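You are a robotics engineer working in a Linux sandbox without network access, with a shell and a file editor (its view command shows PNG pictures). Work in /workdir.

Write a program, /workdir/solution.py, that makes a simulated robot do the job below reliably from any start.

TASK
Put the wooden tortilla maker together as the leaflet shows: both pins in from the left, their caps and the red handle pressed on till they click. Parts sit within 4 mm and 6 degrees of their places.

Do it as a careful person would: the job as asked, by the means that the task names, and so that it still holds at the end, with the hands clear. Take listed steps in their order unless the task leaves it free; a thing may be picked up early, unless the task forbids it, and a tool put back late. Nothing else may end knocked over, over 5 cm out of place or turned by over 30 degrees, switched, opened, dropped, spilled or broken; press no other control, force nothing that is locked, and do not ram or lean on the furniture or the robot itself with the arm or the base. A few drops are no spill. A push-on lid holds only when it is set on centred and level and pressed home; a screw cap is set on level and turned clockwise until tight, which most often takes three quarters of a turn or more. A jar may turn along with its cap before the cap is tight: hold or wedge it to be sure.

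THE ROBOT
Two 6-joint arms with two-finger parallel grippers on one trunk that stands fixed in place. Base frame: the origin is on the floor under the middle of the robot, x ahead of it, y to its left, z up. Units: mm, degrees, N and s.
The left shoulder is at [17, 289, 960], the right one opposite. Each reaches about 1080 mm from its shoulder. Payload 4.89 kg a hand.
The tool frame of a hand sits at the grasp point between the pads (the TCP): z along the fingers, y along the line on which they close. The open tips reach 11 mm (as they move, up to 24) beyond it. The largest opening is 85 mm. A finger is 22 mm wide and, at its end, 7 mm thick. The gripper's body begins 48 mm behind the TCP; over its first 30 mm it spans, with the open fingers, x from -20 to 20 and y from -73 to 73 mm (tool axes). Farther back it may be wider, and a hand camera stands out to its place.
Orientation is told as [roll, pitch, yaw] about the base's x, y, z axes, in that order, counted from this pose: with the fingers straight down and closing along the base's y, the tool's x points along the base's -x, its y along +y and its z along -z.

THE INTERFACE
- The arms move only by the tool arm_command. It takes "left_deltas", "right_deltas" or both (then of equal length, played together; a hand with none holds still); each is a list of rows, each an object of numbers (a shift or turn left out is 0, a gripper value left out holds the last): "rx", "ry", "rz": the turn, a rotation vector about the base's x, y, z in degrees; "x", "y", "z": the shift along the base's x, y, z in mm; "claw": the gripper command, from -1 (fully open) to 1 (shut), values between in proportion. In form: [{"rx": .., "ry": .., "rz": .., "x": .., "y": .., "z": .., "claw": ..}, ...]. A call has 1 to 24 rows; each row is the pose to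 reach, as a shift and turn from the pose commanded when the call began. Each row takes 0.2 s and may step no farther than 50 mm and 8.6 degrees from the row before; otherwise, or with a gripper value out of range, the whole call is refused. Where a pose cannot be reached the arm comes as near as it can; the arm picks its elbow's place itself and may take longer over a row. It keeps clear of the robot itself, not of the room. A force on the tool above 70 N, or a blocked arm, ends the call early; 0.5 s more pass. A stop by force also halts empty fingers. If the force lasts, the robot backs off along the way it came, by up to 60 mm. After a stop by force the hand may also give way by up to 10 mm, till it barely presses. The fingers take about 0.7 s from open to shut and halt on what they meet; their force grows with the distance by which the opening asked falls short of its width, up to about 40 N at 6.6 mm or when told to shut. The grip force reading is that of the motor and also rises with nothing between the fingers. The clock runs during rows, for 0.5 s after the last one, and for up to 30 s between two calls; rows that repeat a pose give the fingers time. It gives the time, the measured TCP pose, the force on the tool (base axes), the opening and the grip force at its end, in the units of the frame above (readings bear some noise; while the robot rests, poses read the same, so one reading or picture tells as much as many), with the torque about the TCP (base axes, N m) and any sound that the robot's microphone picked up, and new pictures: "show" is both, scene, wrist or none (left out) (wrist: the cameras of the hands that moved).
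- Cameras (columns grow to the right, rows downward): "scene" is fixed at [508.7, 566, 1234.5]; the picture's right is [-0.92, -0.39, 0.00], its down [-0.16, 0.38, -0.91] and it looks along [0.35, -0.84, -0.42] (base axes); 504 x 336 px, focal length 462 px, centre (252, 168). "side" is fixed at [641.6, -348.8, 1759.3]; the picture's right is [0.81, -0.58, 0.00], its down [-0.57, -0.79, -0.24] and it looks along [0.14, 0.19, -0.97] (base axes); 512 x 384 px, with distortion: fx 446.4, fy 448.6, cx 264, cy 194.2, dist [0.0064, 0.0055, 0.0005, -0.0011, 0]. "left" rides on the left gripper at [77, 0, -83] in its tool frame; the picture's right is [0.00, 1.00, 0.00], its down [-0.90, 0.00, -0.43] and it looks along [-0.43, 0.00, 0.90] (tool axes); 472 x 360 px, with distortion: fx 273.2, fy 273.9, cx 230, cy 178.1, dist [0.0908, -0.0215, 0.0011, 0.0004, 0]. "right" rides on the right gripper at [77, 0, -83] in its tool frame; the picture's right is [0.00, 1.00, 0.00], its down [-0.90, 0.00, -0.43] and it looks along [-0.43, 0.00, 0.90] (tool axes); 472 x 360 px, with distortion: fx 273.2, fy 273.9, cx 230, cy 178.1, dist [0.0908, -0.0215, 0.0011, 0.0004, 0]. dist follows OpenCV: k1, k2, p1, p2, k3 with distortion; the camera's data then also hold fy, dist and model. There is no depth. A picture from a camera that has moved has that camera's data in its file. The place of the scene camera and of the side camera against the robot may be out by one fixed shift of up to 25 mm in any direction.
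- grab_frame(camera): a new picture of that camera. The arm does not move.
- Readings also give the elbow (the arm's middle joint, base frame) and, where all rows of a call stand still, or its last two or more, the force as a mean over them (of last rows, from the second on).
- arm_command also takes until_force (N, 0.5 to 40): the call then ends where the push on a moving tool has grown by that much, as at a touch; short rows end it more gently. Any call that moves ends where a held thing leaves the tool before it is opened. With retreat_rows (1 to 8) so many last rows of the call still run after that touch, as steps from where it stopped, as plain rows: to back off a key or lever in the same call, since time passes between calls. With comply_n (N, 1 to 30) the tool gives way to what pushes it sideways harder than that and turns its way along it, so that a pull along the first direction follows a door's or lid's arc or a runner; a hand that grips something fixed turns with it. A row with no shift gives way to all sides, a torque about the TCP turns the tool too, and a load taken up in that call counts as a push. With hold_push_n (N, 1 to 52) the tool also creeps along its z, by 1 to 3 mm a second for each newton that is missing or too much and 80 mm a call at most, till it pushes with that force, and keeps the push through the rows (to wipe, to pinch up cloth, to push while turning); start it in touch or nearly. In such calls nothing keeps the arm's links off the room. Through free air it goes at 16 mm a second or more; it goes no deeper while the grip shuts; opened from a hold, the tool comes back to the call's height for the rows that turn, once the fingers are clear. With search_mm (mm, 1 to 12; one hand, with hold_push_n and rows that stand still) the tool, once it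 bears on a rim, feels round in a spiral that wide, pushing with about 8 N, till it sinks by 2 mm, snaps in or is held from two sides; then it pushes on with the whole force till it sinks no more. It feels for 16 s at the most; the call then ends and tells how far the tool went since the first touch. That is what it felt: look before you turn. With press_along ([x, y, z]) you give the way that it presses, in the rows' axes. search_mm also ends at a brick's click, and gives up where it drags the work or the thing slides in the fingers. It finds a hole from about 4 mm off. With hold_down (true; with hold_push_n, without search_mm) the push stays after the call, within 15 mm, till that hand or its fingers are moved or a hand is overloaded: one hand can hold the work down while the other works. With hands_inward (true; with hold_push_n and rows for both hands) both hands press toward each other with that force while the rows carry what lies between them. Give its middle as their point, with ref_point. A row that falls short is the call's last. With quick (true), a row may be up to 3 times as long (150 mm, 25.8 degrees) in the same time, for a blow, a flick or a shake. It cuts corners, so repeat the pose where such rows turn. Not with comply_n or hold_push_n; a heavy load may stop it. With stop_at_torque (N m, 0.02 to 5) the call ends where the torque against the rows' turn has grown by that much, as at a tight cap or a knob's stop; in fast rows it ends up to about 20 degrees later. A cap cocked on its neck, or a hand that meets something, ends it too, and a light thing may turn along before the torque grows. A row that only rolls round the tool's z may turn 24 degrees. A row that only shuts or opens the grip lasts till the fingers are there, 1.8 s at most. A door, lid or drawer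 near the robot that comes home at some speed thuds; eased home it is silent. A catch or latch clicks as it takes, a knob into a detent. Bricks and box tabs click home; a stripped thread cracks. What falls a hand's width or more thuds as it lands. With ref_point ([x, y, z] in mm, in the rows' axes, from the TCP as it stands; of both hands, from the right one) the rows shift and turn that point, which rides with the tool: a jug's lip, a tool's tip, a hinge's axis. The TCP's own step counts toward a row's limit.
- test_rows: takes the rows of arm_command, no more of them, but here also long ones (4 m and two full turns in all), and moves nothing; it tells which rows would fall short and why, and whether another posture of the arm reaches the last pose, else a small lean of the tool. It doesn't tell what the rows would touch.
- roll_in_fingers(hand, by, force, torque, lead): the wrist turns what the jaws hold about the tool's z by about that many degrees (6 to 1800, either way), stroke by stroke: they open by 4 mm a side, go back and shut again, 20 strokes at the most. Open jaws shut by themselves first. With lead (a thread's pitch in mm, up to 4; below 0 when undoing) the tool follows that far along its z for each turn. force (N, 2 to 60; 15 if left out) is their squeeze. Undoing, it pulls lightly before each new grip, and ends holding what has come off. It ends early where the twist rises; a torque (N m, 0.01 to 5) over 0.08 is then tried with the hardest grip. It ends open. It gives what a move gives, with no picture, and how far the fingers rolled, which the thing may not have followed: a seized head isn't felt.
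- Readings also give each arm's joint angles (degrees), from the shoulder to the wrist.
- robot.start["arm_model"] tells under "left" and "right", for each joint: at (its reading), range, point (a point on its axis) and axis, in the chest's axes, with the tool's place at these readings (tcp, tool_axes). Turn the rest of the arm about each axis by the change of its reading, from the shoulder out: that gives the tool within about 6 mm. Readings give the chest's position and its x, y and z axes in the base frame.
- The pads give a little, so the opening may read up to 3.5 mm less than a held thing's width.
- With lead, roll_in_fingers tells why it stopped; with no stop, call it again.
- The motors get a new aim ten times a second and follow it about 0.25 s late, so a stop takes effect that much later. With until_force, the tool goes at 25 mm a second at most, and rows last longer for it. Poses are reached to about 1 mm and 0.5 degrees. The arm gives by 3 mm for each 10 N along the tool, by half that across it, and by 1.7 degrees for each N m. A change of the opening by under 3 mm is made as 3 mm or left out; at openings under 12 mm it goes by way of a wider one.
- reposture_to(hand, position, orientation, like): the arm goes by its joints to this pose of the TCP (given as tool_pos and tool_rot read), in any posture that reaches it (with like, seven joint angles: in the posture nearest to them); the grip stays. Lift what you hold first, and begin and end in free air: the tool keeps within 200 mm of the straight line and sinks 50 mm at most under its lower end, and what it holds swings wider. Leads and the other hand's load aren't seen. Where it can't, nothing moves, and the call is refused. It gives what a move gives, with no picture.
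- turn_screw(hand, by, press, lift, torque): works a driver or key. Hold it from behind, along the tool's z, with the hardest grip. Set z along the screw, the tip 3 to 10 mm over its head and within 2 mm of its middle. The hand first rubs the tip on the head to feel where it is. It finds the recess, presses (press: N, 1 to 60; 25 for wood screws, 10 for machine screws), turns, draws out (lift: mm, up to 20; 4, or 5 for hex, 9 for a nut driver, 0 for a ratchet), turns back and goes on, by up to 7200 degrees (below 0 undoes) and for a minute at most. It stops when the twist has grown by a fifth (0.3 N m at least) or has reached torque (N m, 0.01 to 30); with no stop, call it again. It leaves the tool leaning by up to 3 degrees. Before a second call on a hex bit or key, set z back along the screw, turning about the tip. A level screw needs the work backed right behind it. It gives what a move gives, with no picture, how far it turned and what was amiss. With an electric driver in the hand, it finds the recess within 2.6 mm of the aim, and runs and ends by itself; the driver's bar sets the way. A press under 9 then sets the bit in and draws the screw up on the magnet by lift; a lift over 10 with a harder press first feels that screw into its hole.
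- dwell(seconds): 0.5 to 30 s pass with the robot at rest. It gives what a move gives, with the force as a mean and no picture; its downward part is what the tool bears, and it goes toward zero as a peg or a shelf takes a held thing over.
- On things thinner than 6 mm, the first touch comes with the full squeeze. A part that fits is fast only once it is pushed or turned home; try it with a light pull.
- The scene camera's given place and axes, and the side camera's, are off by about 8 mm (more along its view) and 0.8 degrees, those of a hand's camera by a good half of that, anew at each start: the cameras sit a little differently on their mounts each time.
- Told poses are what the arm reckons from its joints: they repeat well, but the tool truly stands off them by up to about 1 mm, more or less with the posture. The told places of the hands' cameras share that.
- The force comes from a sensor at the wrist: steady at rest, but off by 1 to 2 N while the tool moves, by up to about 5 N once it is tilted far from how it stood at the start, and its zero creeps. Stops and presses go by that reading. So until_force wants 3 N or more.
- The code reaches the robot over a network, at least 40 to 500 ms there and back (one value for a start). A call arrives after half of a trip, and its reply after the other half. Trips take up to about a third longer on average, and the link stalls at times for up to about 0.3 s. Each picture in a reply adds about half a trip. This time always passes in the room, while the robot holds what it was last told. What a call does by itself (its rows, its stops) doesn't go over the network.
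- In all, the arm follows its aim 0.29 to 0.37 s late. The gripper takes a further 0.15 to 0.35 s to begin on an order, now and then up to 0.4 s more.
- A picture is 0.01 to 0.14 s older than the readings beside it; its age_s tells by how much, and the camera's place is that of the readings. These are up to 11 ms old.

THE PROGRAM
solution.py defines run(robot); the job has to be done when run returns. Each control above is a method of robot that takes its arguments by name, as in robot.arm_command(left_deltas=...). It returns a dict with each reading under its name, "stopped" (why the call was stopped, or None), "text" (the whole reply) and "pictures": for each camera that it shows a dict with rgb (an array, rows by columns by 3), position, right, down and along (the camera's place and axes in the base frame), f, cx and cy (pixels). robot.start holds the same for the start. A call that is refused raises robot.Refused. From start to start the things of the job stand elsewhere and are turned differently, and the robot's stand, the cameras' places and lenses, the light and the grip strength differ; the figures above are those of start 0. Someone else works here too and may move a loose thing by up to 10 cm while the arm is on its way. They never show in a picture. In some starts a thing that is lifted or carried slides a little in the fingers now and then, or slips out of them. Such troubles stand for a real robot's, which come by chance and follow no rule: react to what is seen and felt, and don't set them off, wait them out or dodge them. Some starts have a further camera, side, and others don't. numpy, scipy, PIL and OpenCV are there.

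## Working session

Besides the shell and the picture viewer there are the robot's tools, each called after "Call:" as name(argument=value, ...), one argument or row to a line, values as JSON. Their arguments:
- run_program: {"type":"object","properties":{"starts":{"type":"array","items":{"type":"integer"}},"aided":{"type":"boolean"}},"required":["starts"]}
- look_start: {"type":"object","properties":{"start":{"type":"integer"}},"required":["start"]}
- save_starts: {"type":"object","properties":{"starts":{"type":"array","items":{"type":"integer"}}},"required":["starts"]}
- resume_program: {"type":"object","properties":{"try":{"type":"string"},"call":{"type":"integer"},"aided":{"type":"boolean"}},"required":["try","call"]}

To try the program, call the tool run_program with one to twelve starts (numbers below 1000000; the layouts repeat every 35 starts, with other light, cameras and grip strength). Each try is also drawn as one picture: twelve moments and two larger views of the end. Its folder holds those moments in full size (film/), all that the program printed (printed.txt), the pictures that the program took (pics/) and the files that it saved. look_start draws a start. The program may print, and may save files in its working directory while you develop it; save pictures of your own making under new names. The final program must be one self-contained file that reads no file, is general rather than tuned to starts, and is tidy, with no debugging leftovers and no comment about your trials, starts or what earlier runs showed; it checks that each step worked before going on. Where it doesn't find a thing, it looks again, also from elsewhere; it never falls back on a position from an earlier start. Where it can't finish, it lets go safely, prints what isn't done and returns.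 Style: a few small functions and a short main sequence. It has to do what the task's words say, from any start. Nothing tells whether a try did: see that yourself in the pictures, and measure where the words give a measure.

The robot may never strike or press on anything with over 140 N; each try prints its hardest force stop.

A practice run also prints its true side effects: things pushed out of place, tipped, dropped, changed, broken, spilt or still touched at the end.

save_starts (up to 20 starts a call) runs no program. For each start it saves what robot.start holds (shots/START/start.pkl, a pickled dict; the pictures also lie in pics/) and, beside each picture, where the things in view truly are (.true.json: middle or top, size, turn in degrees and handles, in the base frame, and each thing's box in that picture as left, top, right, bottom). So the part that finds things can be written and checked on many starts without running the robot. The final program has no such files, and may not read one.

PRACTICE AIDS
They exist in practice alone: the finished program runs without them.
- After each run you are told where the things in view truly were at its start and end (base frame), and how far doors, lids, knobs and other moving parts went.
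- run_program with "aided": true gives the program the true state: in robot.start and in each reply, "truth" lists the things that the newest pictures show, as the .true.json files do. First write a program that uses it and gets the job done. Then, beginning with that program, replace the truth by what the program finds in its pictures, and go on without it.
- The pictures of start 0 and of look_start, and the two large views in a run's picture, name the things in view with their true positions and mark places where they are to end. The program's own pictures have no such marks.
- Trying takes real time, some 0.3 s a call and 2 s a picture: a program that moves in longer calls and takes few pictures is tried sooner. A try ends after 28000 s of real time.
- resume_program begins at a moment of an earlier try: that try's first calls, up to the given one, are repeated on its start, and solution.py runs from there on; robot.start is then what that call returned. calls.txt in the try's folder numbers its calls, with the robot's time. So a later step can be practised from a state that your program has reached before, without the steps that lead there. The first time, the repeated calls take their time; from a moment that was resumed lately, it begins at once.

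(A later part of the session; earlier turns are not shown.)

```bash
cd /workdir && cat src/80_steps.py
```

```text
# ---------------------------------------------------------------- handling

HELD = np.array([1.0, 0.2, 0.6, 0.4, 0.8, 0.4])
SLID = np.array([8.0, 0.3, 6.0, 0.6, 10.0, 0.6])
PLAY = np.array([1.0, 3.0, 0, 0, 0, 2.0])
ASTRAY = np.array([4.0, 4.0, 4.0, 4.0, 4.0, 4.0])


def apart(part, A, B):
    return norm(apply(A, part.shape.corners) - apply(B, part.shape.corners)).max()


def locate_base(job, views):
    """Makes sure that the bottom board is still about where it was, and refines its pose."""
    base, bodies = job.scene.base, job.scene.bodies
    was = base.T  #DBG
    align(views, base, FLAT * [6, 6, 0, 0, 0, 3], bodies)
    fit(views, {base: FLAT}, bodies)
    log("  base", delta(was, base.T), np.array([match([v], base, bodies) for v in views]))  #DBG
    if match(views, base, bodies) < 0.33:
        snap(job, views, "lost")  #DBG
        raise Trouble("the bottom board is no longer where it was")


def locate(job, views, part, usual, unusual):
    """Refines the pose of a held or mounted part, which may be farther off than usual; returns how well it matches."""
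    base, bodies, before, found = job.scene.base, job.scene.bodies, part.T, []

    def refine(spread, doubt):
        fit(views, {part: spread, base: FLAT}, bodies)
        found.append((match(views, part, bodies) - doubt, part.T))
        part.T = before

    refine(usual, 0)
    align(views, part, unusual, bodies)
    refine(unusual, 0.08)
    if part.kind in PIN_LENGTH:
        fit(views[-1:], {part: unusual * [0, 0, 1, 0, 1, 0]}, bodies, (8, 8, 3))
        align(views, part, unusual * [1, 0, 0.25, 0, 0, 0], bodies)
        refine(unusual, 0.05)
    quality, part.T = max(found, key=lambda f: f[0])
    log("  locate", part.kind, *[f"{q:.2f} " + (delta(pose(z=16), T @ inverse(before) @ pose(z=16)) if part.hand else delta(before, T)) for q, T in found])  #DBG
    snap(job, views, part.kind.replace(" ", ""))  #DBG
    return quality


def close_on(part, arm, T, grip, opening):
    """Brings the open fingers around a part and shuts them; returns the part's pose in the hand."""
    arm.open_to(opening)
    if not (arm.move(T @ pose(z=-28), step=20) and arm.move(T, step=4, until_force=6)):
        raise Trouble(f"the fingers met something at the {part.name}")
    arm.open_to(0)
    log("gripped", arm.width, arm.force, arm.readings[arm.side + "_grip_force"], delta(T, arm.T))  #DBG
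    if not -4 < arm.width - grip.width < 2.5:
        raise Trouble(f"the fingers missed the {part.name}")
    return shifted(inverse(grip.T), (inverse(arm.T) @ T)[:3, 3] * [1, 0, 1])


def grasp(job, part, plan):
    """Checks from just above that the part is still in its place, and grips it; returns its pose in the hand."""
    arm, before = plan.arm, part.world()
    log("plan", part.kind, plan.arm.side, delta(pose(), plan.grip.T @ DOWN), plan.opening, *[turn_between(pose(), T).round() for T in (plan.taken, plan.put)])  #DBG
    job.rest(job.other(arm))
    job.travel(arm, arm.within_reach(before @ plan.taken @ plan.grip.T @ pose(0.25 * part.shape.radius * (not part.on), 0, -HOVER)))
    if arm.width < 60:
        arm.open_to(85)
    views = job.look(arm)
    if part.on:
        locate_base(job, views)
    quality = locate(job, views, part, PLAY, ASTRAY) if part.on else settle_around(views, part, job.scene.bodies, 5)
    log("hover", part.kind, round(quality, 2), delta(before, part.world()))  #DBG
    snap(job, views, "hover")  #DBG
    if quality < 0.25 or apart(part, before, part.world()) > 10:
        raise Trouble(f"the {part.name} is no longer where it was")
    return close_on(part, arm, part.world() @ plan.taken @ plan.grip.T, plan.grip, plan.opening)


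def take(job, part, plan):
    held = grasp(job, part, plan)
    if not part.on:
        part.came_from = *part.T[:2, 3], heading(part.T)
    part.T, part.hand, part.on = held, plan.arm.side, None


def let_go(job, arm, on=None):
    """Opens the hand and draws it back; what it held now lies on the table or is mounted."""
    part = job.load(arm)
    if part:
        T = arm.T @ part.T
        part.hand, part.on, part.T = None, on, inverse(on.T) @ T if on else lying(part.kind, *T[:2, 3], heading(T))
    arm.open_to(min(85, arm.width + 10))
    arm.move(arm.within_reach(arm.aimed @ pose(z=-50)), step=12)


def lead(job, arm, stops, force, step=2.0):
    """Leads the hand's load slowly through poses; returns how far it ends from the last."""
    tools = [arm.aimed] + [T @ inverse(job.load(arm).T) for T in stops]
    arm.follow([T for A, B in zip(tools, tools[1:]) for T in arm.line(A, B, step, 1.5) + [B]], until_force=force)
    log("lead", delta(stops[-1], arm.T @ job.load(arm).T), arm.force, arm.width)  #DBG
    if "left the tool" in str(job.readings["stopped"]) or arm.width < 3:
        raise Trouble(f"the {job.load(arm).kind} has slipped out of the fingers")
    return norm(arm.T[:3, 3] - tools[-1][:3, 3])


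def put_down(job, arm, spot):
    job.travel(arm, shifted(spot, 30 * UP) @ inverse(job.load(arm).T))
    lead(job, arm, [shifted(spot, -2 * UP)], 4, 3)
    let_go(job, arm)


def present_grip(job, arm):
    return Grip(inverse(job.load(arm).T), arm.width, 0)


def free_hands(job):
    """Lays what a hand holds back where it came from, or on some other free spot."""
    for arm in filter(job.load, job.arms):
        part, yaws = job.load(arm), np.array([0, 45, -45, 90, -90, 135, -135, 180])
        home = [T for T in [lying(part.kind, *part.came_from)] if job.scene.has_room(part, T, 4)]
        for spot in itertools.chain(home, free_spots(job.scene, part, arm.T[:3, 3], heading(arm.T @ part.T) + yaws)):
            put = way_to_put(job.scene, arm, part, [shifted(spot, rise * UP) for rise in (30, 6)], present_grip(job, arm))
            if put is not None:
                put_down(job, arm, spot @ put)
                break
        else:
            raise Trouble(f"there is no room to lay the {part.name} down")


def hand_over(job, part):
    """Passes a tipped lever or block from hand to hand, which gives it a quarter turn."""
    plan, meeting, upright, grip = plan_handover(job.scene, job.arms, part)
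    giver, taker = plan.arm, job.other(plan.arm)
    take(job, part, plan)
    job.travel(giver, meeting @ inverse(part.T))
    job.travel(taker, meeting @ upright @ grip.T @ pose(z=-HOVER))
    taker.open_to(60)
    if locate(job, job.look(taker, giver), part, HELD, SLID) < 0.3:
        raise Trouble(f"the {part.name} has slipped in the fingers")
    part.becomes(part.name, close_on(part, taker, giver.T @ part.T @ upright @ grip.T, grip, 54))
    part.hand = taker.side
    let_go(job, giver)
    job.rest(giver)


def turn_upright(job, part):
    free_hands(job)
    if part.name == "cap":
        plan, upright = plan_tipping(job.scene, job.arms, part)
        take(job, part, plan)
        part.becomes(part.name, part.T @ upright)
    else:
        hand_over(job, part)
    free_hands(job)


def drag(job, part, plan, path):
    arm, held = plan.arm, grasp(job, part, plan)
    tools = [arm.aimed] + [T @ inverse(held) for T in path]
    arrived = arm.follow([T for A, B in zip(tools, tools[1:]) for T in arm.line(A, B, 40, 8)], until_force=30)
    log("dragged", delta(path[-1], arm.T @ held), arm.force, arm.width)  #DBG
    T = arm.T @ held
    part.T = lying(part.kind, *T[:2, 3], heading(T))
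    let_go(job, arm)
    quality = settle_around(job.look(arm), part, job.scene.bodies, 15)
    log("slid", round(quality, 2), delta(T, part.T))  #DBG
    if not arrived or quality < 0.4:
        raise Trouble(f"the {part.name} did not slide all the way")


def slide(job, part, goals):
    """Slides a part over the table, stretch by stretch, to the first of the goals that it can get to; tells whether there is one."""
    for plan, path in filter(None, (plan_drag(job.scene, job.arms, part, goal) for goal in goals)):
        log("drag", delta(pose(), path[-1]), part.kind)  #DBG
        for stretch in np.array_split(path, 1 + len(path) // 20):
            drag(job, part, plan, stretch)
        return True
    return False


def make_way(job, part):
    """Slides a part that cannot be lifted where it lies toward both hands, or else the bottom board away from it."""
    scene, base, middle = job.scene, job.scene.base, apply(part.T, part.shape.middle)[:2]
    shifts = [np.r_[shift, 0] for radius in (40, 80) for shift in ring(0, 0, radius, 12)]
    nearer = (shifted(part.T, shift) for shift in sorted(shifts, key=lambda s: norm(middle + s[:2] - SHARED)))
    away = (shifted(base.T, shift) for shift in shifts if unit(shift[:2]) @ unit(base.T[:2, 3] - middle) > 0.4)
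    return any(slide(job, thing, (T for T in goals if scene.has_room(thing, T, 12))) for thing, goals in ((part, nearer), (base, away)))


def fetch(job, part, host, stops, arms):
    """Brings a part over its stops on a host, in two grips if need be; returns the arm and the stops as the part will pass them."""
    if part.kind != part.name:
        turn_upright(job, part)
    for _ in range(5):
        way = [shifted(host.world() @ stops[0], 40 * UP)] + [host.world() @ T for T in stops]
        for arm in filter(job.load, arms):
            put = way_to_put(job.scene, arm, part, way, present_grip(job, arm), 0)
            if put is not None:
                job.travel(arm, way[0] @ put @ inverse(part.T))
                return arm, [T @ put for T in stops]
        free_hands(job)
        if plan := plan_transfer(job.scene, holds(part, arms), part, part.world(), way):
            take(job, part, plan)
        elif stopover := plan_stopover(job.scene, job.arms, arms, part, way):
            plan, spot = stopover
            take(job, part, plan)
            put_down(job, plan.arm, spot @ plan.put)
        elif part.on or not make_way(job, part):
            break
    raise Trouble(f"there is no way to take the {part.name} to its place")


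def aim(job, arm, host, stops, *sights):
    """Brings the hand's load to the first of its stops on a host, while the other hand's camera looks on."""
    part, base, other, goal = job.load(arm), job.scene.base, job.other(arm), stops[0]
    avoid = [host.world() @ T @ inverse(part.T) for T in stops]
    eyes = [arm, other] if any(job.watch(other, apply(host.world(), sight), 0, 70, 30, 110, avoid) for sight in sights) else [arm]
    for _ in range(5):
        views = job.look(*eyes)
        locate_base(job, views)
        if host is not base:
            locate(job, views, host, PLAY, 2 * PLAY)
        if locate(job, views, part, HELD, SLID) < 0.2 and (other in eyes or part.kind != "long pin"):
            raise Trouble(f"the {part.name} has slipped in the fingers")
        miss = apart(part, arm.T @ part.T, host.world() @ goal)
        log("aim", delta(host.world() @ goal, arm.T @ part.T))  #DBG
        if lead(job, arm, [host.world() @ goal], 5, 5) > 4:
            raise Trouble(f"the {part.name} met something")
        if miss < 3:
            return eyes
    raise Trouble(f"the {part.name} does not come to rest")


def enter(job, arm, host, stops, force):
    """Leads the hand's load through its stops on a host; where it catches, it is tried again a little to each side."""
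    stops = [host.world() @ T for T in stops]
    way = unit(stops[-1][:3, 3] - stops[-2][:3, 3])
    u = stops[-1][:3, 1]
    v = np.cross(way, u)
    for offset in (0 * u, u, -u, v, -v):
        way_in = [shifted(T, 1.8 * offset) for T in stops]
        if lead(job, arm, way_in, force) < 3.5:
            return
        lead(job, arm, way_in[-2:-1], force)
    raise Trouble(f"the {job.load(arm).kind} does not go into its place")


def check_seat(job, part, seat, eyes):
    """Looks whether a part that was just let go of sits at its seat on the bottom board."""
    views = job.look(*eyes)
    locate_base(job, views)
    part.T = seat
    quality = locate(job, views, part, PLAY, ASTRAY)
    log("CHECK", part.kind, round(quality, 2), delta(seat, part.T))  #DBG
    if quality < 0.25:
        part.T, part.on = None, None
    part.home = part.on and apart(part, seat, part.T) < 5 and abs(part.T - seat)[0, 3] < 2.6
    if not part.home:
        raise Trouble(f"the {part.name} does not sit right")


def bring_within_reach(job, pin):
    """Slides the bottom board by its fork to where both hands can work on a pin."""
    scene, base = job.scene, job.scene.base
    places = list(itertools.product(range(int(scene.edge) + 180, 960, 20), range(-320, 40, 20), (0, -15, 15)))
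    for _ in range(4):
        if suits(scene, job.arms, base.T, pin, 15):
            return
        free_hands(job)
        goals = (lying(base.kind, *place) for place in sorted(places, key=lambda p: norm(p[:2] - base.T[:2, 3]) + 4 * abs(p[2])))
        if not slide(job, base, (T for T in goals if scene.has_room(base, T, 12) and suits(scene, job.arms, T, pin, 45))):
            break
    raise Trouble("there is no room to work on the bottom board")


def stand_by(job, arm, contact, width, travel=25):
    """Puts the fingers just before a contact on the bottom board; returns where on the hand that contact will be."""
    other, contacts = job.other(arm), [job.scene.base.T @ contact @ pose(x) for x in (-6, travel)]
    for tool in ways_to_push(job.scene, arm, contacts, width, 0):
        if all(hands_apart(arm, T @ tool, width, other, other.T, other.width, 12) for T in contacts):
            job.travel(arm, contacts[0] @ tool @ pose(z=-45))
            arm.open_to(width)
            if not arm.move(contacts[0] @ tool, step=5, until_force=6):
                raise Trouble(f"the {arm.side} hand met something")
            return inverse(tool)
    raise Trouble(f"the {arm.side} hand cannot get at the work")


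def hold_against(job, arm, contact, width):
    """Lays the fingers against the work, so that it cannot slide away from the other hand."""
    finger = stand_by(job, arm, contact, width)
    if arm.move(shifted(arm.aimed, 14 * (arm.T @ finger)[:3, 0]), step=1.5, until_force=3):
        raise Trouble(f"the {arm.side} hand found nothing to hold against")
    log("touch", delta(job.scene.base.T @ contact, arm.T @ finger))  #DBG
    return finger


def step_back(arm, finger):
    arm.move(shifted(arm.aimed, -5 * (arm.T @ finger)[:3, 0]), step=3)
    arm.move(arm.within_reach(arm.aimed @ pose(z=-50)), step=12)


def close_in(job, push):
    """Moves the right hand by a shift and the left one against it."""
    shares = np.r_[np.linspace(0, 1, 2 + int(norm(push) / 2))[1:], 1, 1]
    right, left = ([dict(zip("xyz", map(float, sign * share * push))) for share in shares] for sign in (1, -1))
    job.right.command(right, left_deltas=left)
    job.right.aimed, job.left.aimed = shifted(job.right.aimed, push), shifted(job.left.aimed, -push)


def press_till_click(job, part, left_finger, right_finger):
    """Both hands press toward each other, ever harder, till a part clicks home."""
    way, idle, total = (job.right.T @ right_finger)[:3, 0], job.right.force, 0
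    while not job.heard_click() and total < 36 and (idle - job.right.force) @ way < 54:
        close_in(job, 2.5 * way)
        total += 2.5
    log("  press", total, job.right.force, job.left.force, job.heard_click())  #DBG
    close_in(job, -total * way)
    step_back(job.left, left_finger)
    step_back(job.right, right_finger)
    part.home = job.heard_click()
    if not part.home:
        raise Trouble(f"the {part.name} does not click")


def look_at_ends(job, part):
    arm, views = min(job.arms, key=lambda a: norm(a.base - part.T[:3, 3])), []
    job.rest(job.other(arm))
    for turn in (0, 180):
        if any(job.watch(arm, part.T[:3, 3], heading(part.T) + turn, spread, 20, 55) for spread in (30, 60)):
            views += job.look(arm)
    quality = settle_any_way(views, part, job.scene.bodies, (0, 180)) if views else 0
    snap(job, views, "mouth")  #DBG
    if quality < 0.35:
        raise Trouble(f"the {part.name} is no longer where it was")


def find_mouth(job, part):
    """Looks into both ends of a cap or the handle to tell which one is open; a cap that stands on end is laid down first."""
    for _ in range(3):
        look_at_ends(job, part)
        if part.kind == part.name:
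            return
        turn_upright(job, part)
    raise Trouble("the cap does not stay on its side")


def seek_base(job, arm):
    """Looks for the bottom board around where it was; returns by how much it has moved."""
    base, before, views = job.scene.base, job.scene.base.T, []
    for turn in (-35, 35):
        if job.watch(arm, before[:3, 3] + 100 * UP, np.degrees(arm.bearing(before @ DOWN)) + turn, 30, 20, 120):
            views += job.look(arm)
    if not views or find(base, views, TopView(views, before[:2, 3] - 300, before[:2, 3] + 300), job.scene.bodies) < FOUND:
        base.T = before
    log("seek", delta(before, base.T))  #DBG
    snap(job, views, "seek")  #DBG
    return apart(base, before, base.T)


def hands_off(job):
    """Notes what has slipped out of the fingers, and draws empty hands back from the work."""
    job.left.command([{"x": 0.0}] * 4)
    for arm in job.arms:
        part = job.load(arm)
        if part and arm.width < 3:
            part.hand, part.T = None, None
        if not job.load(arm) and not hand_fits(job.scene, arm.T, arm.width, 15):
            let_go(job, arm)


def recover(job):
    """After trouble: takes the hands off the work and finds out where things are now."""
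    hands_off(job)
    for arm in filter(job.load, job.arms):
        moved = seek_base(job, job.other(arm))
        job.rest(job.other(arm))
        if moved > 6:
            return
    free_hands(job)
    job.survey()


# ---------------------------------------------------------------- the steps of the leaflet

def corner_first(corner, rim_height, start, to_stop):
    """The way down into a tight slot: one corner dips in and finds its side, the other follows, and the part slides to the slot's stop."""
    tipped = pose(*corner, roll=-190 / corner[1]) @ inverse(pose(*corner))
    above, below = rim_height + 4, rim_height - 3
    return [pose(start, 0, above + 2), pose(0, 3, above) @ tipped, pose(0, 3, below) @ tipped, pose(0, -2, below) @ tipped,
            pose(0, -2.3, below), pose(0, -1.5, below - 3), pose(-to_stop, 0, below - 6), pose(-to_stop, 0, 1), pose(0.4 * to_stop, 0, -0.5)]


WAYS_DOWN = {"top board": corner_first((0, -30, 0), 24.9, -12, -2.2), "lever": corner_first((0, -12, -11.6), 27.6, 0, 2.5)}


def lay_in(job, part):
    seat, base = SEATS[part.name], job.scene.base
    arm, stops = fetch(job, part, base, [seat @ T for T in WAYS_DOWN[part.name]], job.arms)
    eyes = aim(job, arm, base, stops, seat[:3, 3] + 15 * UP)
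    if lead(job, arm, [base.T @ T for T in stops], 15) > 4.5:
        raise Trouble(f"the {part.name} does not go into its place")
    let_go(job, arm, base)
    check_seat(job, part, seat, eyes)


def set_block(job, block, top):
    seat, base = SEATS["block"], job.scene.base
    arm, stops = fetch(job, block, top, [shifted(seat, 22 * UP), seat], job.arms)
    eyes = aim(job, arm, top, stops, seat[:3, 3] + 15 * UP)
    goal = top.world() @ stops[-1]
    if lead(job, arm, [goal], 6) > 2.5:
        arm.command([{"x": 0.0}] * 2, hold_push_n=10, search_mm=4, press_along=[0, 0, -1])
        arm.trim(1)
        log("search", delta(goal, arm.T @ block.T), arm.force)  #DBG
    if apart(block, goal, arm.T @ block.T) > 6:
        raise Trouble("the block does not go onto its dowels")
    let_go(job, arm, base)
    check_seat(job, block, top.T @ stops[-1], eyes)


def insert_pin(job, pin):
    seat, length, left, right, base = SEATS[pin.kind], PIN_LENGTH[pin.kind], job.left, job.right, job.scene.base
    bring_within_reach(job, pin)
    if not pin.on:
        _, stops = fetch(job, pin, base, [seat @ pose(-length - 20), seat @ pose(42 - length)], [left])
        aim(job, left, base, stops, *(apply(seat, (x, 0, 0)) for x in (40 - length / 2, 0, 40)))
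    backing = hold_against(job, right, far_side_of(seat), 14)
    if not pin.on:
        enter(job, left, base, stops, np.clip(0.55 * job.readings["left_grip_force"], 13, 20))
        let_go(job, left, base)
    out = -(inverse(seat) @ pin.T)[0, 3]
    finger = stand_by(job, left, shifted(seat @ pose(-out - HEAD - 4), -UP), 0, out + 10)
    way = (base.T @ seat)[:3, 0]
    for force in (10, 20, 30):
        left.move(shifted(left.aimed, (out + 14) * way), step=3, until_force=force)
        out = (right.T @ backing - left.T @ finger)[:3, 3] @ way - 2 * seat[1, 3] - HEAD
        log("out", round(out, 1), left.force, right.force)  #DBG
        pin.T = seat @ pose(-max(out, 0))
        if out < 2:
            break
    step_back(left, finger)
    step_back(right, backing)
    pin.home = abs(out) < 3
    if not pin.home:
        raise Trouble(f"the {pin.kind} does not go all the way in")


def cap_pin(job, pin):
    seat, left, right, base = far_side_of(SEATS[pin.kind]) @ pose(-9), job.left, job.right, job.scene.base
    bring_within_reach(job, pin)
    caps = [part for part in job.scene.parts if part.name == "cap" and not part.home]
    cap = job.load(right) or min(caps, key=lambda part: norm((part.world() - base.T @ seat)[:3, 3]))
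    if not cap.on:
        if not cap.hand:
            find_mouth(job, cap)
        _, stops = fetch(job, cap, base, [seat @ pose(-18), seat], [right])
        aim(job, right, base, stops, seat[:3, 3])
    backing = hold_against(job, left, pin.T @ pose(-HEAD), 0)
    if not cap.on:
        job.sounds.clear()
        enter(job, right, base, stops, 15)
        let_go(job, right, base)
    finger = hold_against(job, right, seat @ pose(-9.5), 0)
    press_till_click(job, cap, backing, finger)


def fit_handle(job, handle, lever):
    seat, left, right, base = SEATS["handle"], job.left, job.right, job.scene.base
    if not handle.on:
        if not handle.hand:
            find_mouth(job, handle)
        _, stops = fetch(job, handle, lever, [seat @ pose(-33), seat], [right])
        aim(job, right, lever, stops, (-200, 0, 0))
        job.sounds.clear()
        enter(job, right, lever, stops, 8)
        let_go(job, right, base)
    job.rest(left)
    backing = hold_against(job, right, SEATS["top board"] @ pose(133, 0, 28, yaw=180), 42)
    finger = hold_against(job, left, lever.T @ seat @ pose(-34), 0)
    press_till_click(job, handle, finger, backing)
```

Call:
run_program(
  starts=[67,69,51,52,54,56,57,58,59,60],
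  aided=true,
)

```text
start 67: the program ran to its end; ended at 811 s after 315 calls; force stops 0; side effects: none; picture: runs/028_start67/film.png
truly, at the start (base frame, mm): bottom board middle [911.0, -266.0, 788.0], turned 71.0 degrees; top board middle [973.0, -38.0, 757.0], turned 77.0 degrees; pressure block middle [783.0, -25.0, 751.0], turned 180.0 degrees; wooden lever middle [968.0, -419.0, 752.0], turned -89.0 degrees; long pin middle [715.0, -160.0, 747.0], turned 87.0 degrees; short pin middle [1037.0, -520.0, 747.0], turned 115.0 degrees; pin cap middle [689.0, -294.0, 749.0], turned 134.0 degrees; pin cap middle [962.0, -513.0, 749.0], turned -170.0 degrees; lever handle middle [744.0, -456.0, 754.0], turned -150.0 degrees; red tape gun middle [866.0, 164.0, 769.0], turned 10.0 degrees
truly, at the end (base frame, mm): bottom board middle [831.0, -144.0, 788.0], turned -91.0 degrees; top board middle [813.0, -143.0, 782.0], turned -91.0 degrees; pressure block middle [811.0, -144.0, 795.0], turned 89.0 degrees; wooden lever middle [826.0, -144.0, 819.0], turned -91.0 degrees; long pin middle [731.0, -141.0, 777.0], turned -1.0 degrees; short pin middle [925.0, -144.0, 819.0], turned -1.0 degrees; pin cap middle [729.0, -231.0, 777.0], turned 177.0 degrees; pin cap middle [925.0, -186.0, 819.0], turned -2.0 degrees; lever handle middle [709.0, -141.0, 819.0], turned -76.0 degrees; brown carton back bottom flap middle [742.0, 393.0, 751.0], turned to 0.0 degrees (shut 90.0, open 0.0); brown carton right bottom flap middle [746.0, 355.0, 744.0], turned to -0.0 degrees (shut 90.0, open 0.0); brown carton back wall middle [832.0, 393.0, 751.0], turned to 178.0 degrees (shut 90.0, open 0.0); brown carton right wall middle [832.0, 355.0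, 744.0], turned to 2.0 degrees (shut 90.0, open 0.0); brown carton front bottom flap middle [742.0, 547.0, 742.0], turned to 0.0 degrees (shut 90.0, open 0.0); brown carton left bottom flap middle [746.0, 585.0, 748.0], turned to 0.0 degrees (shut 90.0, open 0.0)
truly, parts that move: brown carton back bottom flap turns from 90 (shut) to 0 (open) degrees: 0 at the start, 0 to 0 on the way, 0 at the end; brown carton right bottom flap turns from 90 (shut) to 0 (open) degrees: -0 at the start, -0 to -0 on the way, -0 at the end; brown carton back wall turns from 90 (shut) to 0 (open) degrees: 178 at the start, 178 to 178 on the way, 178 at the end; brown carton right wall turns from 90 (shut) to 0 (open) degrees: 2 at the start, 2 to 2 on the way, 2 at the end; brown carton front bottom flap turns from 90 (shut) to 0 (open) degrees: 0 at the start, 0 to 0 on the way, 0 at the end; brown carton left bottom flap turns from 90 (shut) to 0 (open) degrees: 0 at the start, 0 to 0 on the way, 0 at the end; brown carton right top flap turns from 90 (shut) to 0 (open) degrees: -0 at the start, -0 to -0 on the way, -0 at the end; brown carton back top flap turns from 90 (shut) to 0 (open) degrees: 0 at the start, 0 to 0 on the way, 0 at the end
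The tortilla maker is put together.

start 69: the program ran to its end; ended at 851 s after 320 calls; force stops 0; side effects: none; picture: runs/028_start69/film.png
truly, at the start (base frame, mm): bottom board middle [900.0, -218.0, 788.0], turned 109.0 degrees; top board middle [935.0, 17.0, 757.0], turned -97.0 degrees; pressure block middle [686.0, -14.0, 751.0], turned 4.0 degrees; wooden lever middle [851.0, -362.0, 752.0], turned -92.0 degrees; long pin middle [697.0, -141.0, 747.0], turned 110.0 degrees; short pin middle [923.0, -492.0, 747.0], turned 89.0 degrees; pin cap middle [663.0, -352.0, 749.0], turned -178.0 degrees; pin cap middle [806.0, -419.0, 749.0], turned 170.0 degrees; lever handle middle [688.0, -448.0, 754.0], turned 166.0 degrees; red tape gun middle [816.0, 214.0, 769.0], turned 10.0 degrees; brown carton right bottom flap middle [696.0, 405.0, 744.0], turned to -0.0 degrees (shut 90.0, open 0.0)
truly, at the end (base frame, mm): bottom board middle [822.0, -161.0, 788.0], turned -92.0 degrees; top board middle [804.0, -161.0, 782.0], turned -92.0 degrees; pressure block middle [802.0, -161.0, 795.0], turned -92.0 degrees; wooden lever middle [817.0, -161.0, 819.0], turned -92.0 degrees; long pin middle [722.0, -157.0, 777.0], turned -2.0 degrees; short pin middle [916.0, -164.0, 819.0], turned -2.0 degrees; pin cap middle [719.0, -247.0, 777.0], turned -2.0 degrees; pin cap middle [915.0, -206.0, 819.0], turned 178.0 degrees; lever handle middle [700.0, -157.0, 819.0], turned -86.0 degrees; brown carton right wall middle [782.0, 405.0, 744.0], turned to 2.0 degrees (shut 90.0, open 0.0); brown carton back wall middle [782.0, 443.0, 751.0], turned to 178.0 degrees (shut 90.0, open 0.0); red tape gun middle [816.0, 214.0, 769.0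], turned 10.0 degrees; brown carton front bottom flap middle [692.0, 597.0, 742.0], turned to 0.0 degrees (shut 90.0, open 0.0)
truly, parts that move: brown carton right bottom flap turns from 90 (shut) to 0 (open) degrees: -0 at the start, -0 to -0 on the way, -0 at the end; brown carton back bottom flap turns from 90 (shut) to 0 (open) degrees: 0 at the start, 0 to 0 on the way, 0 at the end; brown carton right wall turns from 90 (shut) to 0 (open) degrees: 2 at the start, 2 to 2 on the way, 2 at the end; brown carton back wall turns from 90 (shut) to 0 (open) degrees: 178 at the start, 178 to 178 on the way, 178 at the end; brown carton front bottom flap turns from 90 (shut) to 0 (open) degrees: 0 at the start, 0 to 0 on the way, 0 at the end; brown carton right top flap turns from 90 (shut) to 0 (open) degrees: -0 at the start, -0 to -0 on the way, -0 at the end; brown carton back top flap turns from 90 (shut) to 0 (open) degrees: 0 at the start, 0 to 0 on the way, 0 at the end
The tortilla maker is put together.

start 51: the program ran to its end; ended at 706 s after 289 calls; force stops 0; side effects: none; picture: runs/028_start51/film.png
truly, at the start (base frame, mm): bottom board middle [914.0, -249.0, 788.0], turned -80.0 degrees; top board middle [984.0, -45.0, 757.0], turned -96.0 degrees; pressure block middle [794.0, -83.0, 751.0], turned 79.0 degrees; wooden lever middle [898.0, -387.0, 752.0], turned -95.0 degrees; long pin middle [706.0, -209.0, 747.0], turned 99.0 degrees; short pin middle [1026.0, -472.0, 747.0], turned 108.0 degrees; pin cap middle [811.0, -494.0, 749.0], turned 132.0 degrees; pin cap middle [881.0, -506.0, 749.0], turned -165.0 degrees; lever handle middle [727.0, -519.0, 754.0], turned 172.0 degrees
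truly, at the end (base frame, mm): bottom board middle [831.0, -144.0, 788.0], turned -89.0 degrees; top board middle [813.0, -144.0, 782.0], turned -89.0 degrees; pressure block middle [811.0, -145.0, 795.0], turned -89.0 degrees; wooden lever middle [826.0, -144.0, 819.0], turned -89.0 degrees; long pin middle [731.0, -144.0, 777.0], turned -179.0 degrees; short pin middle [925.0, -141.0, 819.0], turned 0.0 degrees; pin cap middle [732.0, -234.0, 777.0], turned -180.0 degrees; pin cap middle [926.0, -183.0, 819.0], turned -179.0 degrees; lever handle middle [708.0, -145.0, 819.0], turned -74.0 degrees; brown carton back bottom flap middle [742.0, 393.0, 751.0], turned to 0.0 degrees (shut 90.0, open 0.0); brown carton right bottom flap middle [746.0, 355.0, 744.0], turned to -0.0 degrees (shut 90.0, open 0.0); brown carton back wall middle [832.0, 393.0, 751.0], turned to 178.0 degrees (shut 90.0, open 0.0); brown carton right wall middle [832.0, 355.0, 744.0], turned to 2.0 degrees (shut 90.0, open 0.0); brown carton front bottom flap middle [742.0, 547.0, 742.0], turned to 0.0 degrees (shut 90.0, open 0.0); brown carton left bottom flap middle [746.0, 585.0, 748.0], turned to 0.0 degrees (shut 90.0, open 0.0)
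truly, parts that move: brown carton back bottom flap turns from 90 (shut) to 0 (open) degrees: 0 at the start, 0 to 0 on the way, 0 at the end; brown carton right bottom flap turns from 90 (shut) to 0 (open) degrees: -0 at the start, -0 to -0 on the way, -0 at the end; brown carton back wall turns from 90 (shut) to 0 (open) degrees: 178 at the start, 178 to 178 on the way, 178 at the end; brown carton right wall turns from 90 (shut) to 0 (open) degrees: 2 at the start, 2 to 2 on the way, 2 at the end; brown carton front bottom flap turns from 90 (shut) to 0 (open) degrees: 0 at the start, 0 to 0 on the way, 0 at the end; brown carton left bottom flap turns from 90 (shut) to 0 (open) degrees: 0 at the start, 0 to 0 on the way, 0 at the end; brown carton right top flap turns from 90 (shut) to 0 (open) degrees: -0 at the start, -0 to -0 on the way, -0 at the end; brown carton back top flap turns from 90 (shut) to 0 (open) degrees: 0 at the start, 0 to 0 on the way, 0 at the end
The tortilla maker is put together.

start 52: the program ran to its end; ended at 820 s after 334 calls; force stops 0; side effects: none; picture: runs/028_start52/film.png
truly, at the start (base frame, mm): bottom board middle [941.0, -215.0, 788.0], turned -82.0 degrees; top board middle [921.0, 3.0, 757.0], turned -101.0 degrees; pressure block middle [724.0, 54.0, 751.0], turned -21.0 degrees; wooden lever middle [915.0, -377.0, 752.0], turned -92.0 degrees; long pin middle [780.0, -149.0, 747.0], turned 87.0 degrees; short pin middle [917.0, -463.0, 747.0], turned 86.0 degrees; pin cap middle [697.0, -232.0, 749.0], turned -178.0 degrees; pin cap middle [982.0, -472.0, 749.0], turned 134.0 degrees; lever handle middle [820.0, -507.0, 754.0], turned -158.0 degrees; red tape gun middle [866.0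, 214.0, 769.0], turned 10.0 degrees; brown carton right bottom flap middle [746.0, 405.0, 744.0], turned to -0.0 degrees (shut 90.0, open 0.0)
truly, at the end (base frame, mm): bottom board middle [834.0, -146.0, 788.0], turned -91.0 degrees; top board middle [816.0, -146.0, 782.0], turned -91.0 degrees; pressure block middle [814.0, -146.0, 795.0], turned -91.0 degrees; wooden lever middle [829.0, -146.0, 819.0], turned -91.0 degrees; long pin middle [734.0, -144.0, 777.0], turned -1.0 degrees; short pin middle [929.0, -146.0, 819.0], turned -1.0 degrees; pin cap middle [733.0, -234.0, 777.0], turned -1.0 degrees; pin cap middle [928.0, -188.0, 819.0], turned -180.0 degrees; lever handle middle [712.0, -145.0, 819.0], turned -83.0 degrees; brown carton back bottom flap middle [742.0, 443.0, 751.0], turned to 0.0 degrees (shut 90.0, open 0.0); brown carton right wall middle [832.0, 405.0, 744.0], turned to 2.0 degrees (shut 90.0, open 0.0); brown carton back wall middle [832.0, 443.0, 751.0], turned to 178.0 degrees (shut 90.0, open 0.0)
truly, parts that move: brown carton right bottom flap turns from 90 (shut) to 0 (open) degrees: -0 at the start, -0 to -0 on the way, -0 at the end; brown carton back bottom flap turns from 90 (shut) to 0 (open) degrees: 0 at the start, 0 to 0 on the way, 0 at the end; brown carton right wall turns from 90 (shut) to 0 (open) degrees: 2 at the start, 2 to 2 on the way, 2 at the end; brown carton back wall turns from 90 (shut) to 0 (open) degrees: 178 at the start, 178 to 178 on the way, 178 at the end; brown carton right top flap turns from 90 (shut) to 0 (open) degrees: -0 at the start, -0 to -0 on the way, -0 at the end; brown carton back top flap turns from 90 (shut) to 0 (open) degrees: 0 at the start, 0 to 0 on the way, 0 at the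 end
[359] the lever is no longer where it was 144
[498] the short pin is no longer where it was 198
The tortilla maker is put together.

start 54: the program ran to its end; ended at 752 s after 293 calls; force stops 0; side effects: none; picture: runs/028_start54/film.png
truly, at the start (base frame, mm): bottom board middle [843.0, -295.0, 788.0], turned -88.0 degrees; top board middle [887.0, -73.0, 757.0], turned 95.0 degrees; pressure block middle [708.0, -14.0, 751.0], turned 81.0 degrees; wooden lever middle [882.0, -428.0, 752.0], turned -90.0 degrees; long pin middle [688.0, -261.0, 747.0], turned 97.0 degrees; short pin middle [892.0, -522.0, 747.0], turned 96.0 degrees; pin cap middle [706.0, -417.0, 749.0], turned 169.0 degrees; pin cap middle [815.0, -485.0, 749.0], turned 136.0 degrees; lever handle middle [813.0, -558.0, 754.0], turned 168.0 degrees; red tape gun middle [816.0, 164.0, 769.0], turned 10.0 degrees; brown carton right bottom flap middle [696.0, 355.0, 744.0], turned to -0.0 degrees (shut 90.0, open 0.0)
truly, at the end (base frame, mm): bottom board middle [785.0, -225.0, 788.0], turned -90.0 degrees; top board middle [767.0, -226.0, 782.0], turned -90.0 degrees; pressure block middle [764.0, -226.0, 795.0], turned -90.0 degrees; wooden lever middle [780.0, -226.0, 819.0], turned -90.0 degrees; long pin middle [684.0, -224.0, 777.0], turned 0.0 degrees; short pin middle [879.0, -224.0, 819.0], turned -2.0 degrees; pin cap middle [684.0, -314.0, 777.0], turned 1.0 degrees; pin cap middle [879.0, -266.0, 819.0], turned -178.0 degrees; lever handle middle [662.0, -227.0, 819.0], turned -1.0 degrees; brown carton back bottom flap middle [692.0, 393.0, 751.0], turned to 0.0 degrees (shut 90.0, open 0.0); brown carton right bottom flap middle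 [696.0, 355.0, 744.0], turned to -0.0 degrees (shut 90.0, open 0.0); brown carton back wall middle [782.0, 393.0, 751.0], turned to 178.0 degrees (shut 90.0, open 0.0); brown carton right wall middle [782.0, 355.0, 744.0], turned to 2.0 degrees (shut 90.0, open 0.0); brown carton front bottom flap middle [692.0, 547.0, 742.0], turned to 0.0 degrees (shut 90.0, open 0.0); brown carton left bottom flap middle [696.0, 585.0, 748.0], turned to 0.0 degrees (shut 90.0, open 0.0); red tape gun middle [816.0, 164.0, 769.0], turned 10.0 degrees
truly, parts that move: brown carton right bottom flap turns from 90 (shut) to 0 (open) degrees: -0 at the start, -0 to -0 on the way, -0 at the end; brown carton back bottom flap turns from 90 (shut) to 0 (open) degrees: 0 at the start, 0 to 0 on the way, 0 at the end; brown carton back wall turns from 90 (shut) to 0 (open) degrees: 178 at the start, 178 to 178 on the way, 178 at the end; brown carton right wall turns from 90 (shut) to 0 (open) degrees: 2 at the start, 2 to 2 on the way, 2 at the end; brown carton front bottom flap turns from 90 (shut) to 0 (open) degrees: 0 at the start, 0 to 0 on the way, 0 at the end; brown carton left bottom flap turns from 90 (shut) to 0 (open) degrees: 0 at the start, 0 to 0 on the way, 0 at the end; brown carton right top flap turns from 90 (shut) to 0 (open) degrees: -0 at the start, -0 to -0 on the way, -0 at the end; brown carton back top flap turns from 90 (shut) to 0 (open) degrees: 0 at the start, 0 to 0 on the way, 0 at the end
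The tortilla maker is put together.

start 56: the program ran to its end; ended at 356 s after 101 calls; force stops 0; side effects: tortilla hinge pin is still touched; picture: runs/028_start56/film.png
truly, at the start (base frame, mm): bottom board middle [838.0, -208.0, 788.0], turned -92.0 degrees; top board middle [904.0, -27.0, 757.0], turned -90.0 degrees; pressure block middle [748.0, -45.0, 751.0], turned 125.0 degrees; wooden lever middle [814.0, -347.0, 752.0], turned -98.0 degrees; long pin middle [681.0, -178.0, 747.0], turned 93.0 degrees; short pin middle [918.0, -462.0, 747.0], turned 74.0 degrees; pin cap middle [649.0, -343.0, 749.0], turned 175.0 degrees; pin cap middle [779.0, -433.0, 749.0], turned -172.0 degrees; lever handle middle [733.0, -425.0, 754.0], turned 173.0 degrees
truly, at the end (base frame, mm): bottom board middle [839.0, -208.0, 788.0], turned -92.0 degrees; top board middle [821.0, -207.0, 782.0], turned -92.0 degrees; pressure block middle [749.0, -49.0, 751.0], turned 125.0 degrees; wooden lever middle [814.0, -347.0, 752.0], turned -98.0 degrees; long pin middle [514.0, 330.0, 1030.0], turned 57.0 degrees; short pin middle [918.0, -462.0, 747.0], turned 74.0 degrees; pin cap middle [649.0, -343.0, 749.0], turned 175.0 degrees; pin cap middle [779.0, -433.0, 749.0], turned -172.0 degrees; lever handle middle [733.0, -425.0, 754.0], turned 173.0 degrees; brown carton right wall middle [782.0, 405.0, 744.0], turned to 2.0 degrees (shut 90.0, open 0.0); brown carton back wall middle [782.0, 443.0, 751.0], turned to 178.0 degrees (shut 90.0, open 0.0); red tape gun middle [816.0, 214.0, 769.0], turned 10.0 degrees
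truly, parts that move: brown carton right bottom flap turns from 90 (shut) to 0 (open) degrees: -0 at the start, -0 to -0 on the way, -0 at the end; brown carton back bottom flap turns from 90 (shut) to 0 (open) degrees: 0 at the start, 0 to 0 on the way, 0 at the end; brown carton right wall turns from 90 (shut) to 0 (open) degrees: 2 at the start, 2 to 2 on the way, 2 at the end; brown carton back wall turns from 90 (shut) to 0 (open) degrees: 178 at the start, 178 to 178 on the way, 178 at the end; brown carton right top flap turns from 90 (shut) to 0 (open) degrees: -0 at the start, -0 to -0 on the way, -0 at the end
[160] the long pin does not come to rest 56
[182] there is no room to lay the long pin down 62
[205] there is no room to lay the long pin down 68
[230] there is no room to lay the long pin down 74
[254] there is no room to lay the long pin down 80
[284] there is no room to lay the long pin down 86
[311] there is no room to lay the long pin down 92
[334] there is no room to lay the long pin down 98
Stopped because there is no room to lay the long pin down. Not done: the long pin, the long pin's cap, the block, bringing the fork within reach, the lever, the short pin, the short pin's cap, the handle.
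While standing clear, there is no room to lay the long pin down.

start 57: the program ran to its end; ended at 712 s after 293 calls; force stops 0; side effects: none; picture: runs/028_start57/film.png
truly, at the start (base frame, mm): bottom board middle [819.0, -231.0, 788.0], turned -98.0 degrees; top board middle [922.0, 4.0, 757.0], turned -94.0 degrees; pressure block middle [695.0, 28.0, 751.0], turned -97.0 degrees; wooden lever middle [869.0, -375.0, 752.0], turned -92.0 degrees; long pin middle [652.0, -163.0, 747.0], turned 81.0 degrees; short pin middle [886.0, -497.0, 747.0], turned 115.0 degrees; pin cap middle [637.0, -357.0, 749.0], turned 161.0 degrees; pin cap middle [727.0, -461.0, 749.0], turned 152.0 degrees; lever handle middle [685.0, -413.0, 754.0], turned -178.0 degrees
truly, at the end (base frame, mm): bottom board middle [804.0, -198.0, 788.0], turned -91.0 degrees; top board middle [786.0, -197.0, 782.0], turned -91.0 degrees; pressure block middle [784.0, -198.0, 795.0], turned 89.0 degrees; wooden lever middle [799.0, -198.0, 819.0], turned -92.0 degrees; long pin middle [704.0, -195.0, 777.0], turned -1.0 degrees; short pin middle [898.0, -199.0, 819.0], turned -1.0 degrees; pin cap middle [702.0, -285.0, 777.0], turned -1.0 degrees; pin cap middle [898.0, -241.0, 819.0], turned 179.0 degrees; lever handle middle [682.0, -194.0, 819.0], turned -80.0 degrees; red tape gun middle [816.0, 214.0, 769.0], turned 10.0 degrees
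truly, parts that move: brown carton right bottom flap turns from 90 (shut) to 0 (open) degrees: -0 at the start, -0 to -0 on the way, -0 at the end; brown carton back bottom flap turns from 90 (shut) to 0 (open) degrees: 0 at the start, 0 to 0 on the way, 0 at the end; brown carton right wall turns from 90 (shut) to 0 (open) degrees: 2 at the start, 2 to 2 on the way, 2 at the end; brown carton back wall turns from 90 (shut) to 0 (open) degrees: 178 at the start, 178 to 178 on the way, 178 at the end; brown carton right top flap turns from 90 (shut) to 0 (open) degrees: -0 at the start, -0 to -0 on the way, -0 at the end
The tortilla maker is put together.

start 58: the program ran to its end; ended at 767 s after 290 calls; force stops 0; side effects: none; picture: runs/028_start58/film.png
truly, at the start (base frame, mm): bottom board middle [866.0, -255.0, 788.0], turned -89.0 degrees; top board middle [864.0, -48.0, 757.0], turned -14.0 degrees; pressure block middle [709.0, -109.0, 751.0], turned 95.0 degrees; wooden lever middle [885.0, -412.0, 752.0], turned -87.0 degrees; long pin middle [647.0, -146.0, 747.0], turned 92.0 degrees; short pin middle [959.0, -508.0, 747.0], turned 123.0 degrees; pin cap middle [707.0, -453.0, 749.0], turned 132.0 degrees; pin cap middle [870.0, -458.0, 749.0], turned 161.0 degrees; lever handle middle [797.0, -571.0, 754.0], turned 175.0 degrees; red tape gun middle [816.0, 164.0, 769.0], turned 10.0 degrees; brown carton right bottom flap middle [696.0, 355.0, 744.0], turned to -0.0 degrees (shut 90.0, open 0.0); brown carton right wall middle [782.0, 355.0, 744.0], turned to 2.0 degrees (shut 90.0, open 0.0); brown carton back bottom flap middle [692.0, 393.0, 751.0], turned to 0.0 degrees (shut 90.0, open 0.0); brown carton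 back wall middle [782.0, 393.0, 751.0], turned to 178.0 degrees (shut 90.0, open 0.0); brown carton right top flap middle [868.0, 355.0, 744.0], turned to -0.0 degrees (shut 90.0, open 0.0)
truly, at the end (base frame, mm): bottom board middle [805.0, -208.0, 788.0], turned -90.0 degrees; top board middle [787.0, -208.0, 782.0], turned -90.0 degrees; pressure block middle [785.0, -209.0, 795.0], turned 90.0 degrees; wooden lever middle [800.0, -208.0, 819.0], turned -90.0 degrees; long pin middle [705.0, -208.0, 777.0], turned -180.0 degrees; short pin middle [900.0, -206.0, 819.0], turned 0.0 degrees; pin cap middle [706.0, -298.0, 777.0], turned -180.0 degrees; pin cap middle [900.0, -248.0, 819.0], turned -179.0 degrees; lever handle middle [683.0, -208.0, 819.0], turned -79.0 degrees; brown carton back bottom flap middle [692.0, 393.0, 751.0], turned to 0.0 degrees (shut 90.0, open 0.0); brown carton right bottom flap middle [696.0, 355.0, 744.0], turned to -0.0 degrees (shut 90.0, open 0.0); brown carton back wall middle [782.0, 393.0, 751.0], turned to 178.0 degrees (shut 90.0, open 0.0); brown carton right wall middle [782.0, 355.0, 744.0], turned to 2.0 degrees (shut 90.0, open 0.0); red tape gun middle [816.0, 164.0, 769.0], turned 10.0 degrees; brown carton right top flap middle [868.0, 355.0, 744.0], turned to -0.0 degrees (shut 90.0, open 0.0)
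truly, parts that move: brown carton right bottom flap turns from 90 (shut) to 0 (open) degrees: -0 at the start, -0 to -0 on the way, -0 at the end; brown carton right wall turns from 90 (shut) to 0 (open) degrees: 2 at the start, 2 to 2 on the way, 2 at the end; brown carton back bottom flap turns from 90 (shut) to 0 (open) degrees: 0 at the start, 0 to 0 on the way, 0 at the end; brown carton back wall turns from 90 (shut) to 0 (open) degrees: 178 at the start, 178 to 178 on the way, 178 at the end; brown carton right top flap turns from 90 (shut) to 0 (open) degrees: -0 at the start, -0 to -0 on the way, -0 at the end; brown carton front bottom flap turns from 90 (shut) to 0 (open) degrees: 0 at the start, 0 to 0 on the way, 0 at the end; brown carton left bottom flap turns from 90 (shut) to 0 (open) degrees: 0 at the start, 0 to 0 on the way, 0 at the end; brown carton back top flap turns from 90 (shut) to 0 (open) degrees: 0 at the start, 0 to 0 on the way, 0 at the end
The tortilla maker is put together.

start 59: the program ran to its end; ended at 761 s after 311 calls; force stops 0; side effects: none; picture: runs/028_start59/film.png
truly, at the start (base frame, mm): bottom board middle [832.0, -220.0, 788.0], turned -85.0 degrees; top board middle [950.0, 5.0, 757.0], turned 178.0 degrees; pressure block middle [771.0, 44.0, 751.0], turned 138.0 degrees; wooden lever middle [889.0, -344.0, 752.0], turned -86.0 degrees; long pin middle [642.0, -144.0, 747.0], turned 93.0 degrees; short pin middle [959.0, -452.0, 747.0], turned 59.0 degrees; pin cap middle [668.0, -371.0, 749.0], turned 178.0 degrees; pin cap middle [784.0, -483.0, 749.0], turned -164.0 degrees; lever handle middle [728.0, -467.0, 754.0], turned 147.0 degrees; red tape gun middle [816.0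, 214.0, 769.0], turned 10.0 degrees
truly, at the end (base frame, mm): bottom board middle [833.0, -230.0, 788.0], turned -87.0 degrees; top board middle [815.0, -231.0, 782.0], turned -87.0 degrees; pressure block middle [813.0, -230.0, 795.0], turned 93.0 degrees; wooden lever middle [828.0, -230.0, 819.0], turned -87.0 degrees; long pin middle [733.0, -234.0, 777.0], turned -177.0 degrees; short pin middle [927.0, -223.0, 819.0], turned 2.0 degrees; pin cap middle [738.0, -324.0, 777.0], turned -177.0 degrees; pin cap middle [930.0, -265.0, 819.0], turned -177.0 degrees; lever handle middle [711.0, -235.0, 819.0], turned 64.0 degrees; brown carton back bottom flap middle [692.0, 443.0, 751.0], turned to 0.0 degrees (shut 90.0, open 0.0); brown carton right wall middle [782.0, 405.0, 744.0], turned to 2.0 degrees (shut 90.0, open 0.0); brown carton back wall middle [782.0, 443.0, 751.0], turned to 178.0 degrees (shut 90.0, open 0.0); red tape gun middle [816.0, 214.0, 769.0], turned 10.0 degrees
truly, parts that move: brown carton right bottom flap turns from 90 (shut) to 0 (open) degrees: -0 at the start, -0 to -0 on the way, -0 at the end; brown carton back bottom flap turns from 90 (shut) to 0 (open) degrees: 0 at the start, 0 to 0 on the way, 0 at the end; brown carton right wall turns from 90 (shut) to 0 (open) degrees: 2 at the start, 2 to 2 on the way, 2 at the end; brown carton back wall turns from 90 (shut) to 0 (open) degrees: 178 at the start, 178 to 178 on the way, 178 at the end; brown carton right top flap turns from 90 (shut) to 0 (open) degrees: -0 at the start, -0 to -0 on the way, -0 at the end; brown carton back top flap turns from 90 (shut) to 0 (open) degrees: 0 at the start, 0 to 0 on the way, 0 at the end
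[287] the right arm was stopped on its way 118
The tortilla maker is put together.

start 60: the program ran to its end; ended at 1014 s after 388 calls; force stops 0; side effects: none; picture: runs/028_start60/film.png
truly, at the start (base frame, mm): bottom board middle [908.0, -239.0, 788.0], turned -97.0 degrees; top board middle [960.0, -7.0, 757.0], turned -73.0 degrees; pressure block middle [770.0, -18.0, 751.0], turned 78.0 degrees; wooden lever middle [896.0, -365.0, 752.0], turned -88.0 degrees; long pin middle [702.0, -136.0, 747.0], turned 95.0 degrees; short pin middle [980.0, -443.0, 747.0], turned 66.0 degrees; pin cap middle [710.0, -318.0, 749.0], turned 179.0 degrees; pin cap middle [886.0, -418.0, 749.0], turned 166.0 degrees; lever handle middle [783.0, -443.0, 754.0], turned 162.0 degrees
truly, at the end (base frame, mm): bottom board middle [832.0, -142.0, 788.0], turned -92.0 degrees; top board middle [814.0, -142.0, 782.0], turned -92.0 degrees; pressure block middle [812.0, -142.0, 795.0], turned -92.0 degrees; wooden lever middle [827.0, -142.0, 819.0], turned -92.0 degrees; long pin middle [732.0, -138.0, 777.0], turned 178.0 degrees; short pin middle [927.0, -144.0, 819.0], turned -2.0 degrees; pin cap middle [729.0, -228.0, 777.0], turned 178.0 degrees; pin cap middle [925.0, -186.0, 819.0], turned -3.0 degrees; lever handle middle [710.0, -137.0, 819.0], turned -79.0 degrees; brown carton back bottom flap middle [742.0, 443.0, 751.0], turned to 0.0 degrees (shut 90.0, open 0.0); brown carton back wall middle [832.0, 443.0, 751.0], turned to 178.0 degrees (shut 90.0, open 0.0)
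truly, parts that move: brown carton right bottom flap turns from 90 (shut) to 0 (open) degrees: -0 at the start, -0 to -0 on the way, -0 at the end; brown carton back bottom flap turns from 90 (shut) to 0 (open) degrees: 0 at the start, 0 to 0 on the way, 0 at the end; brown carton right wall turns from 90 (shut) to 0 (open) degrees: 2 at the start, 2 to 2 on the way, 2 at the end; brown carton back wall turns from 90 (shut) to 0 (open) degrees: 178 at the start, 178 to 178 on the way, 178 at the end; brown carton right top flap turns from 90 (shut) to 0 (open) degrees: -0 at the start, -0 to -0 on the way, -0 at the end; brown carton back top flap turns from 90 (shut) to 0 (open) degrees: 0 at the start, 0 to 0 on the way, 0 at the end
[102] the top board does not come to rest 37
[223] the top board does not come to rest 84
The tortilla maker is put together.
```

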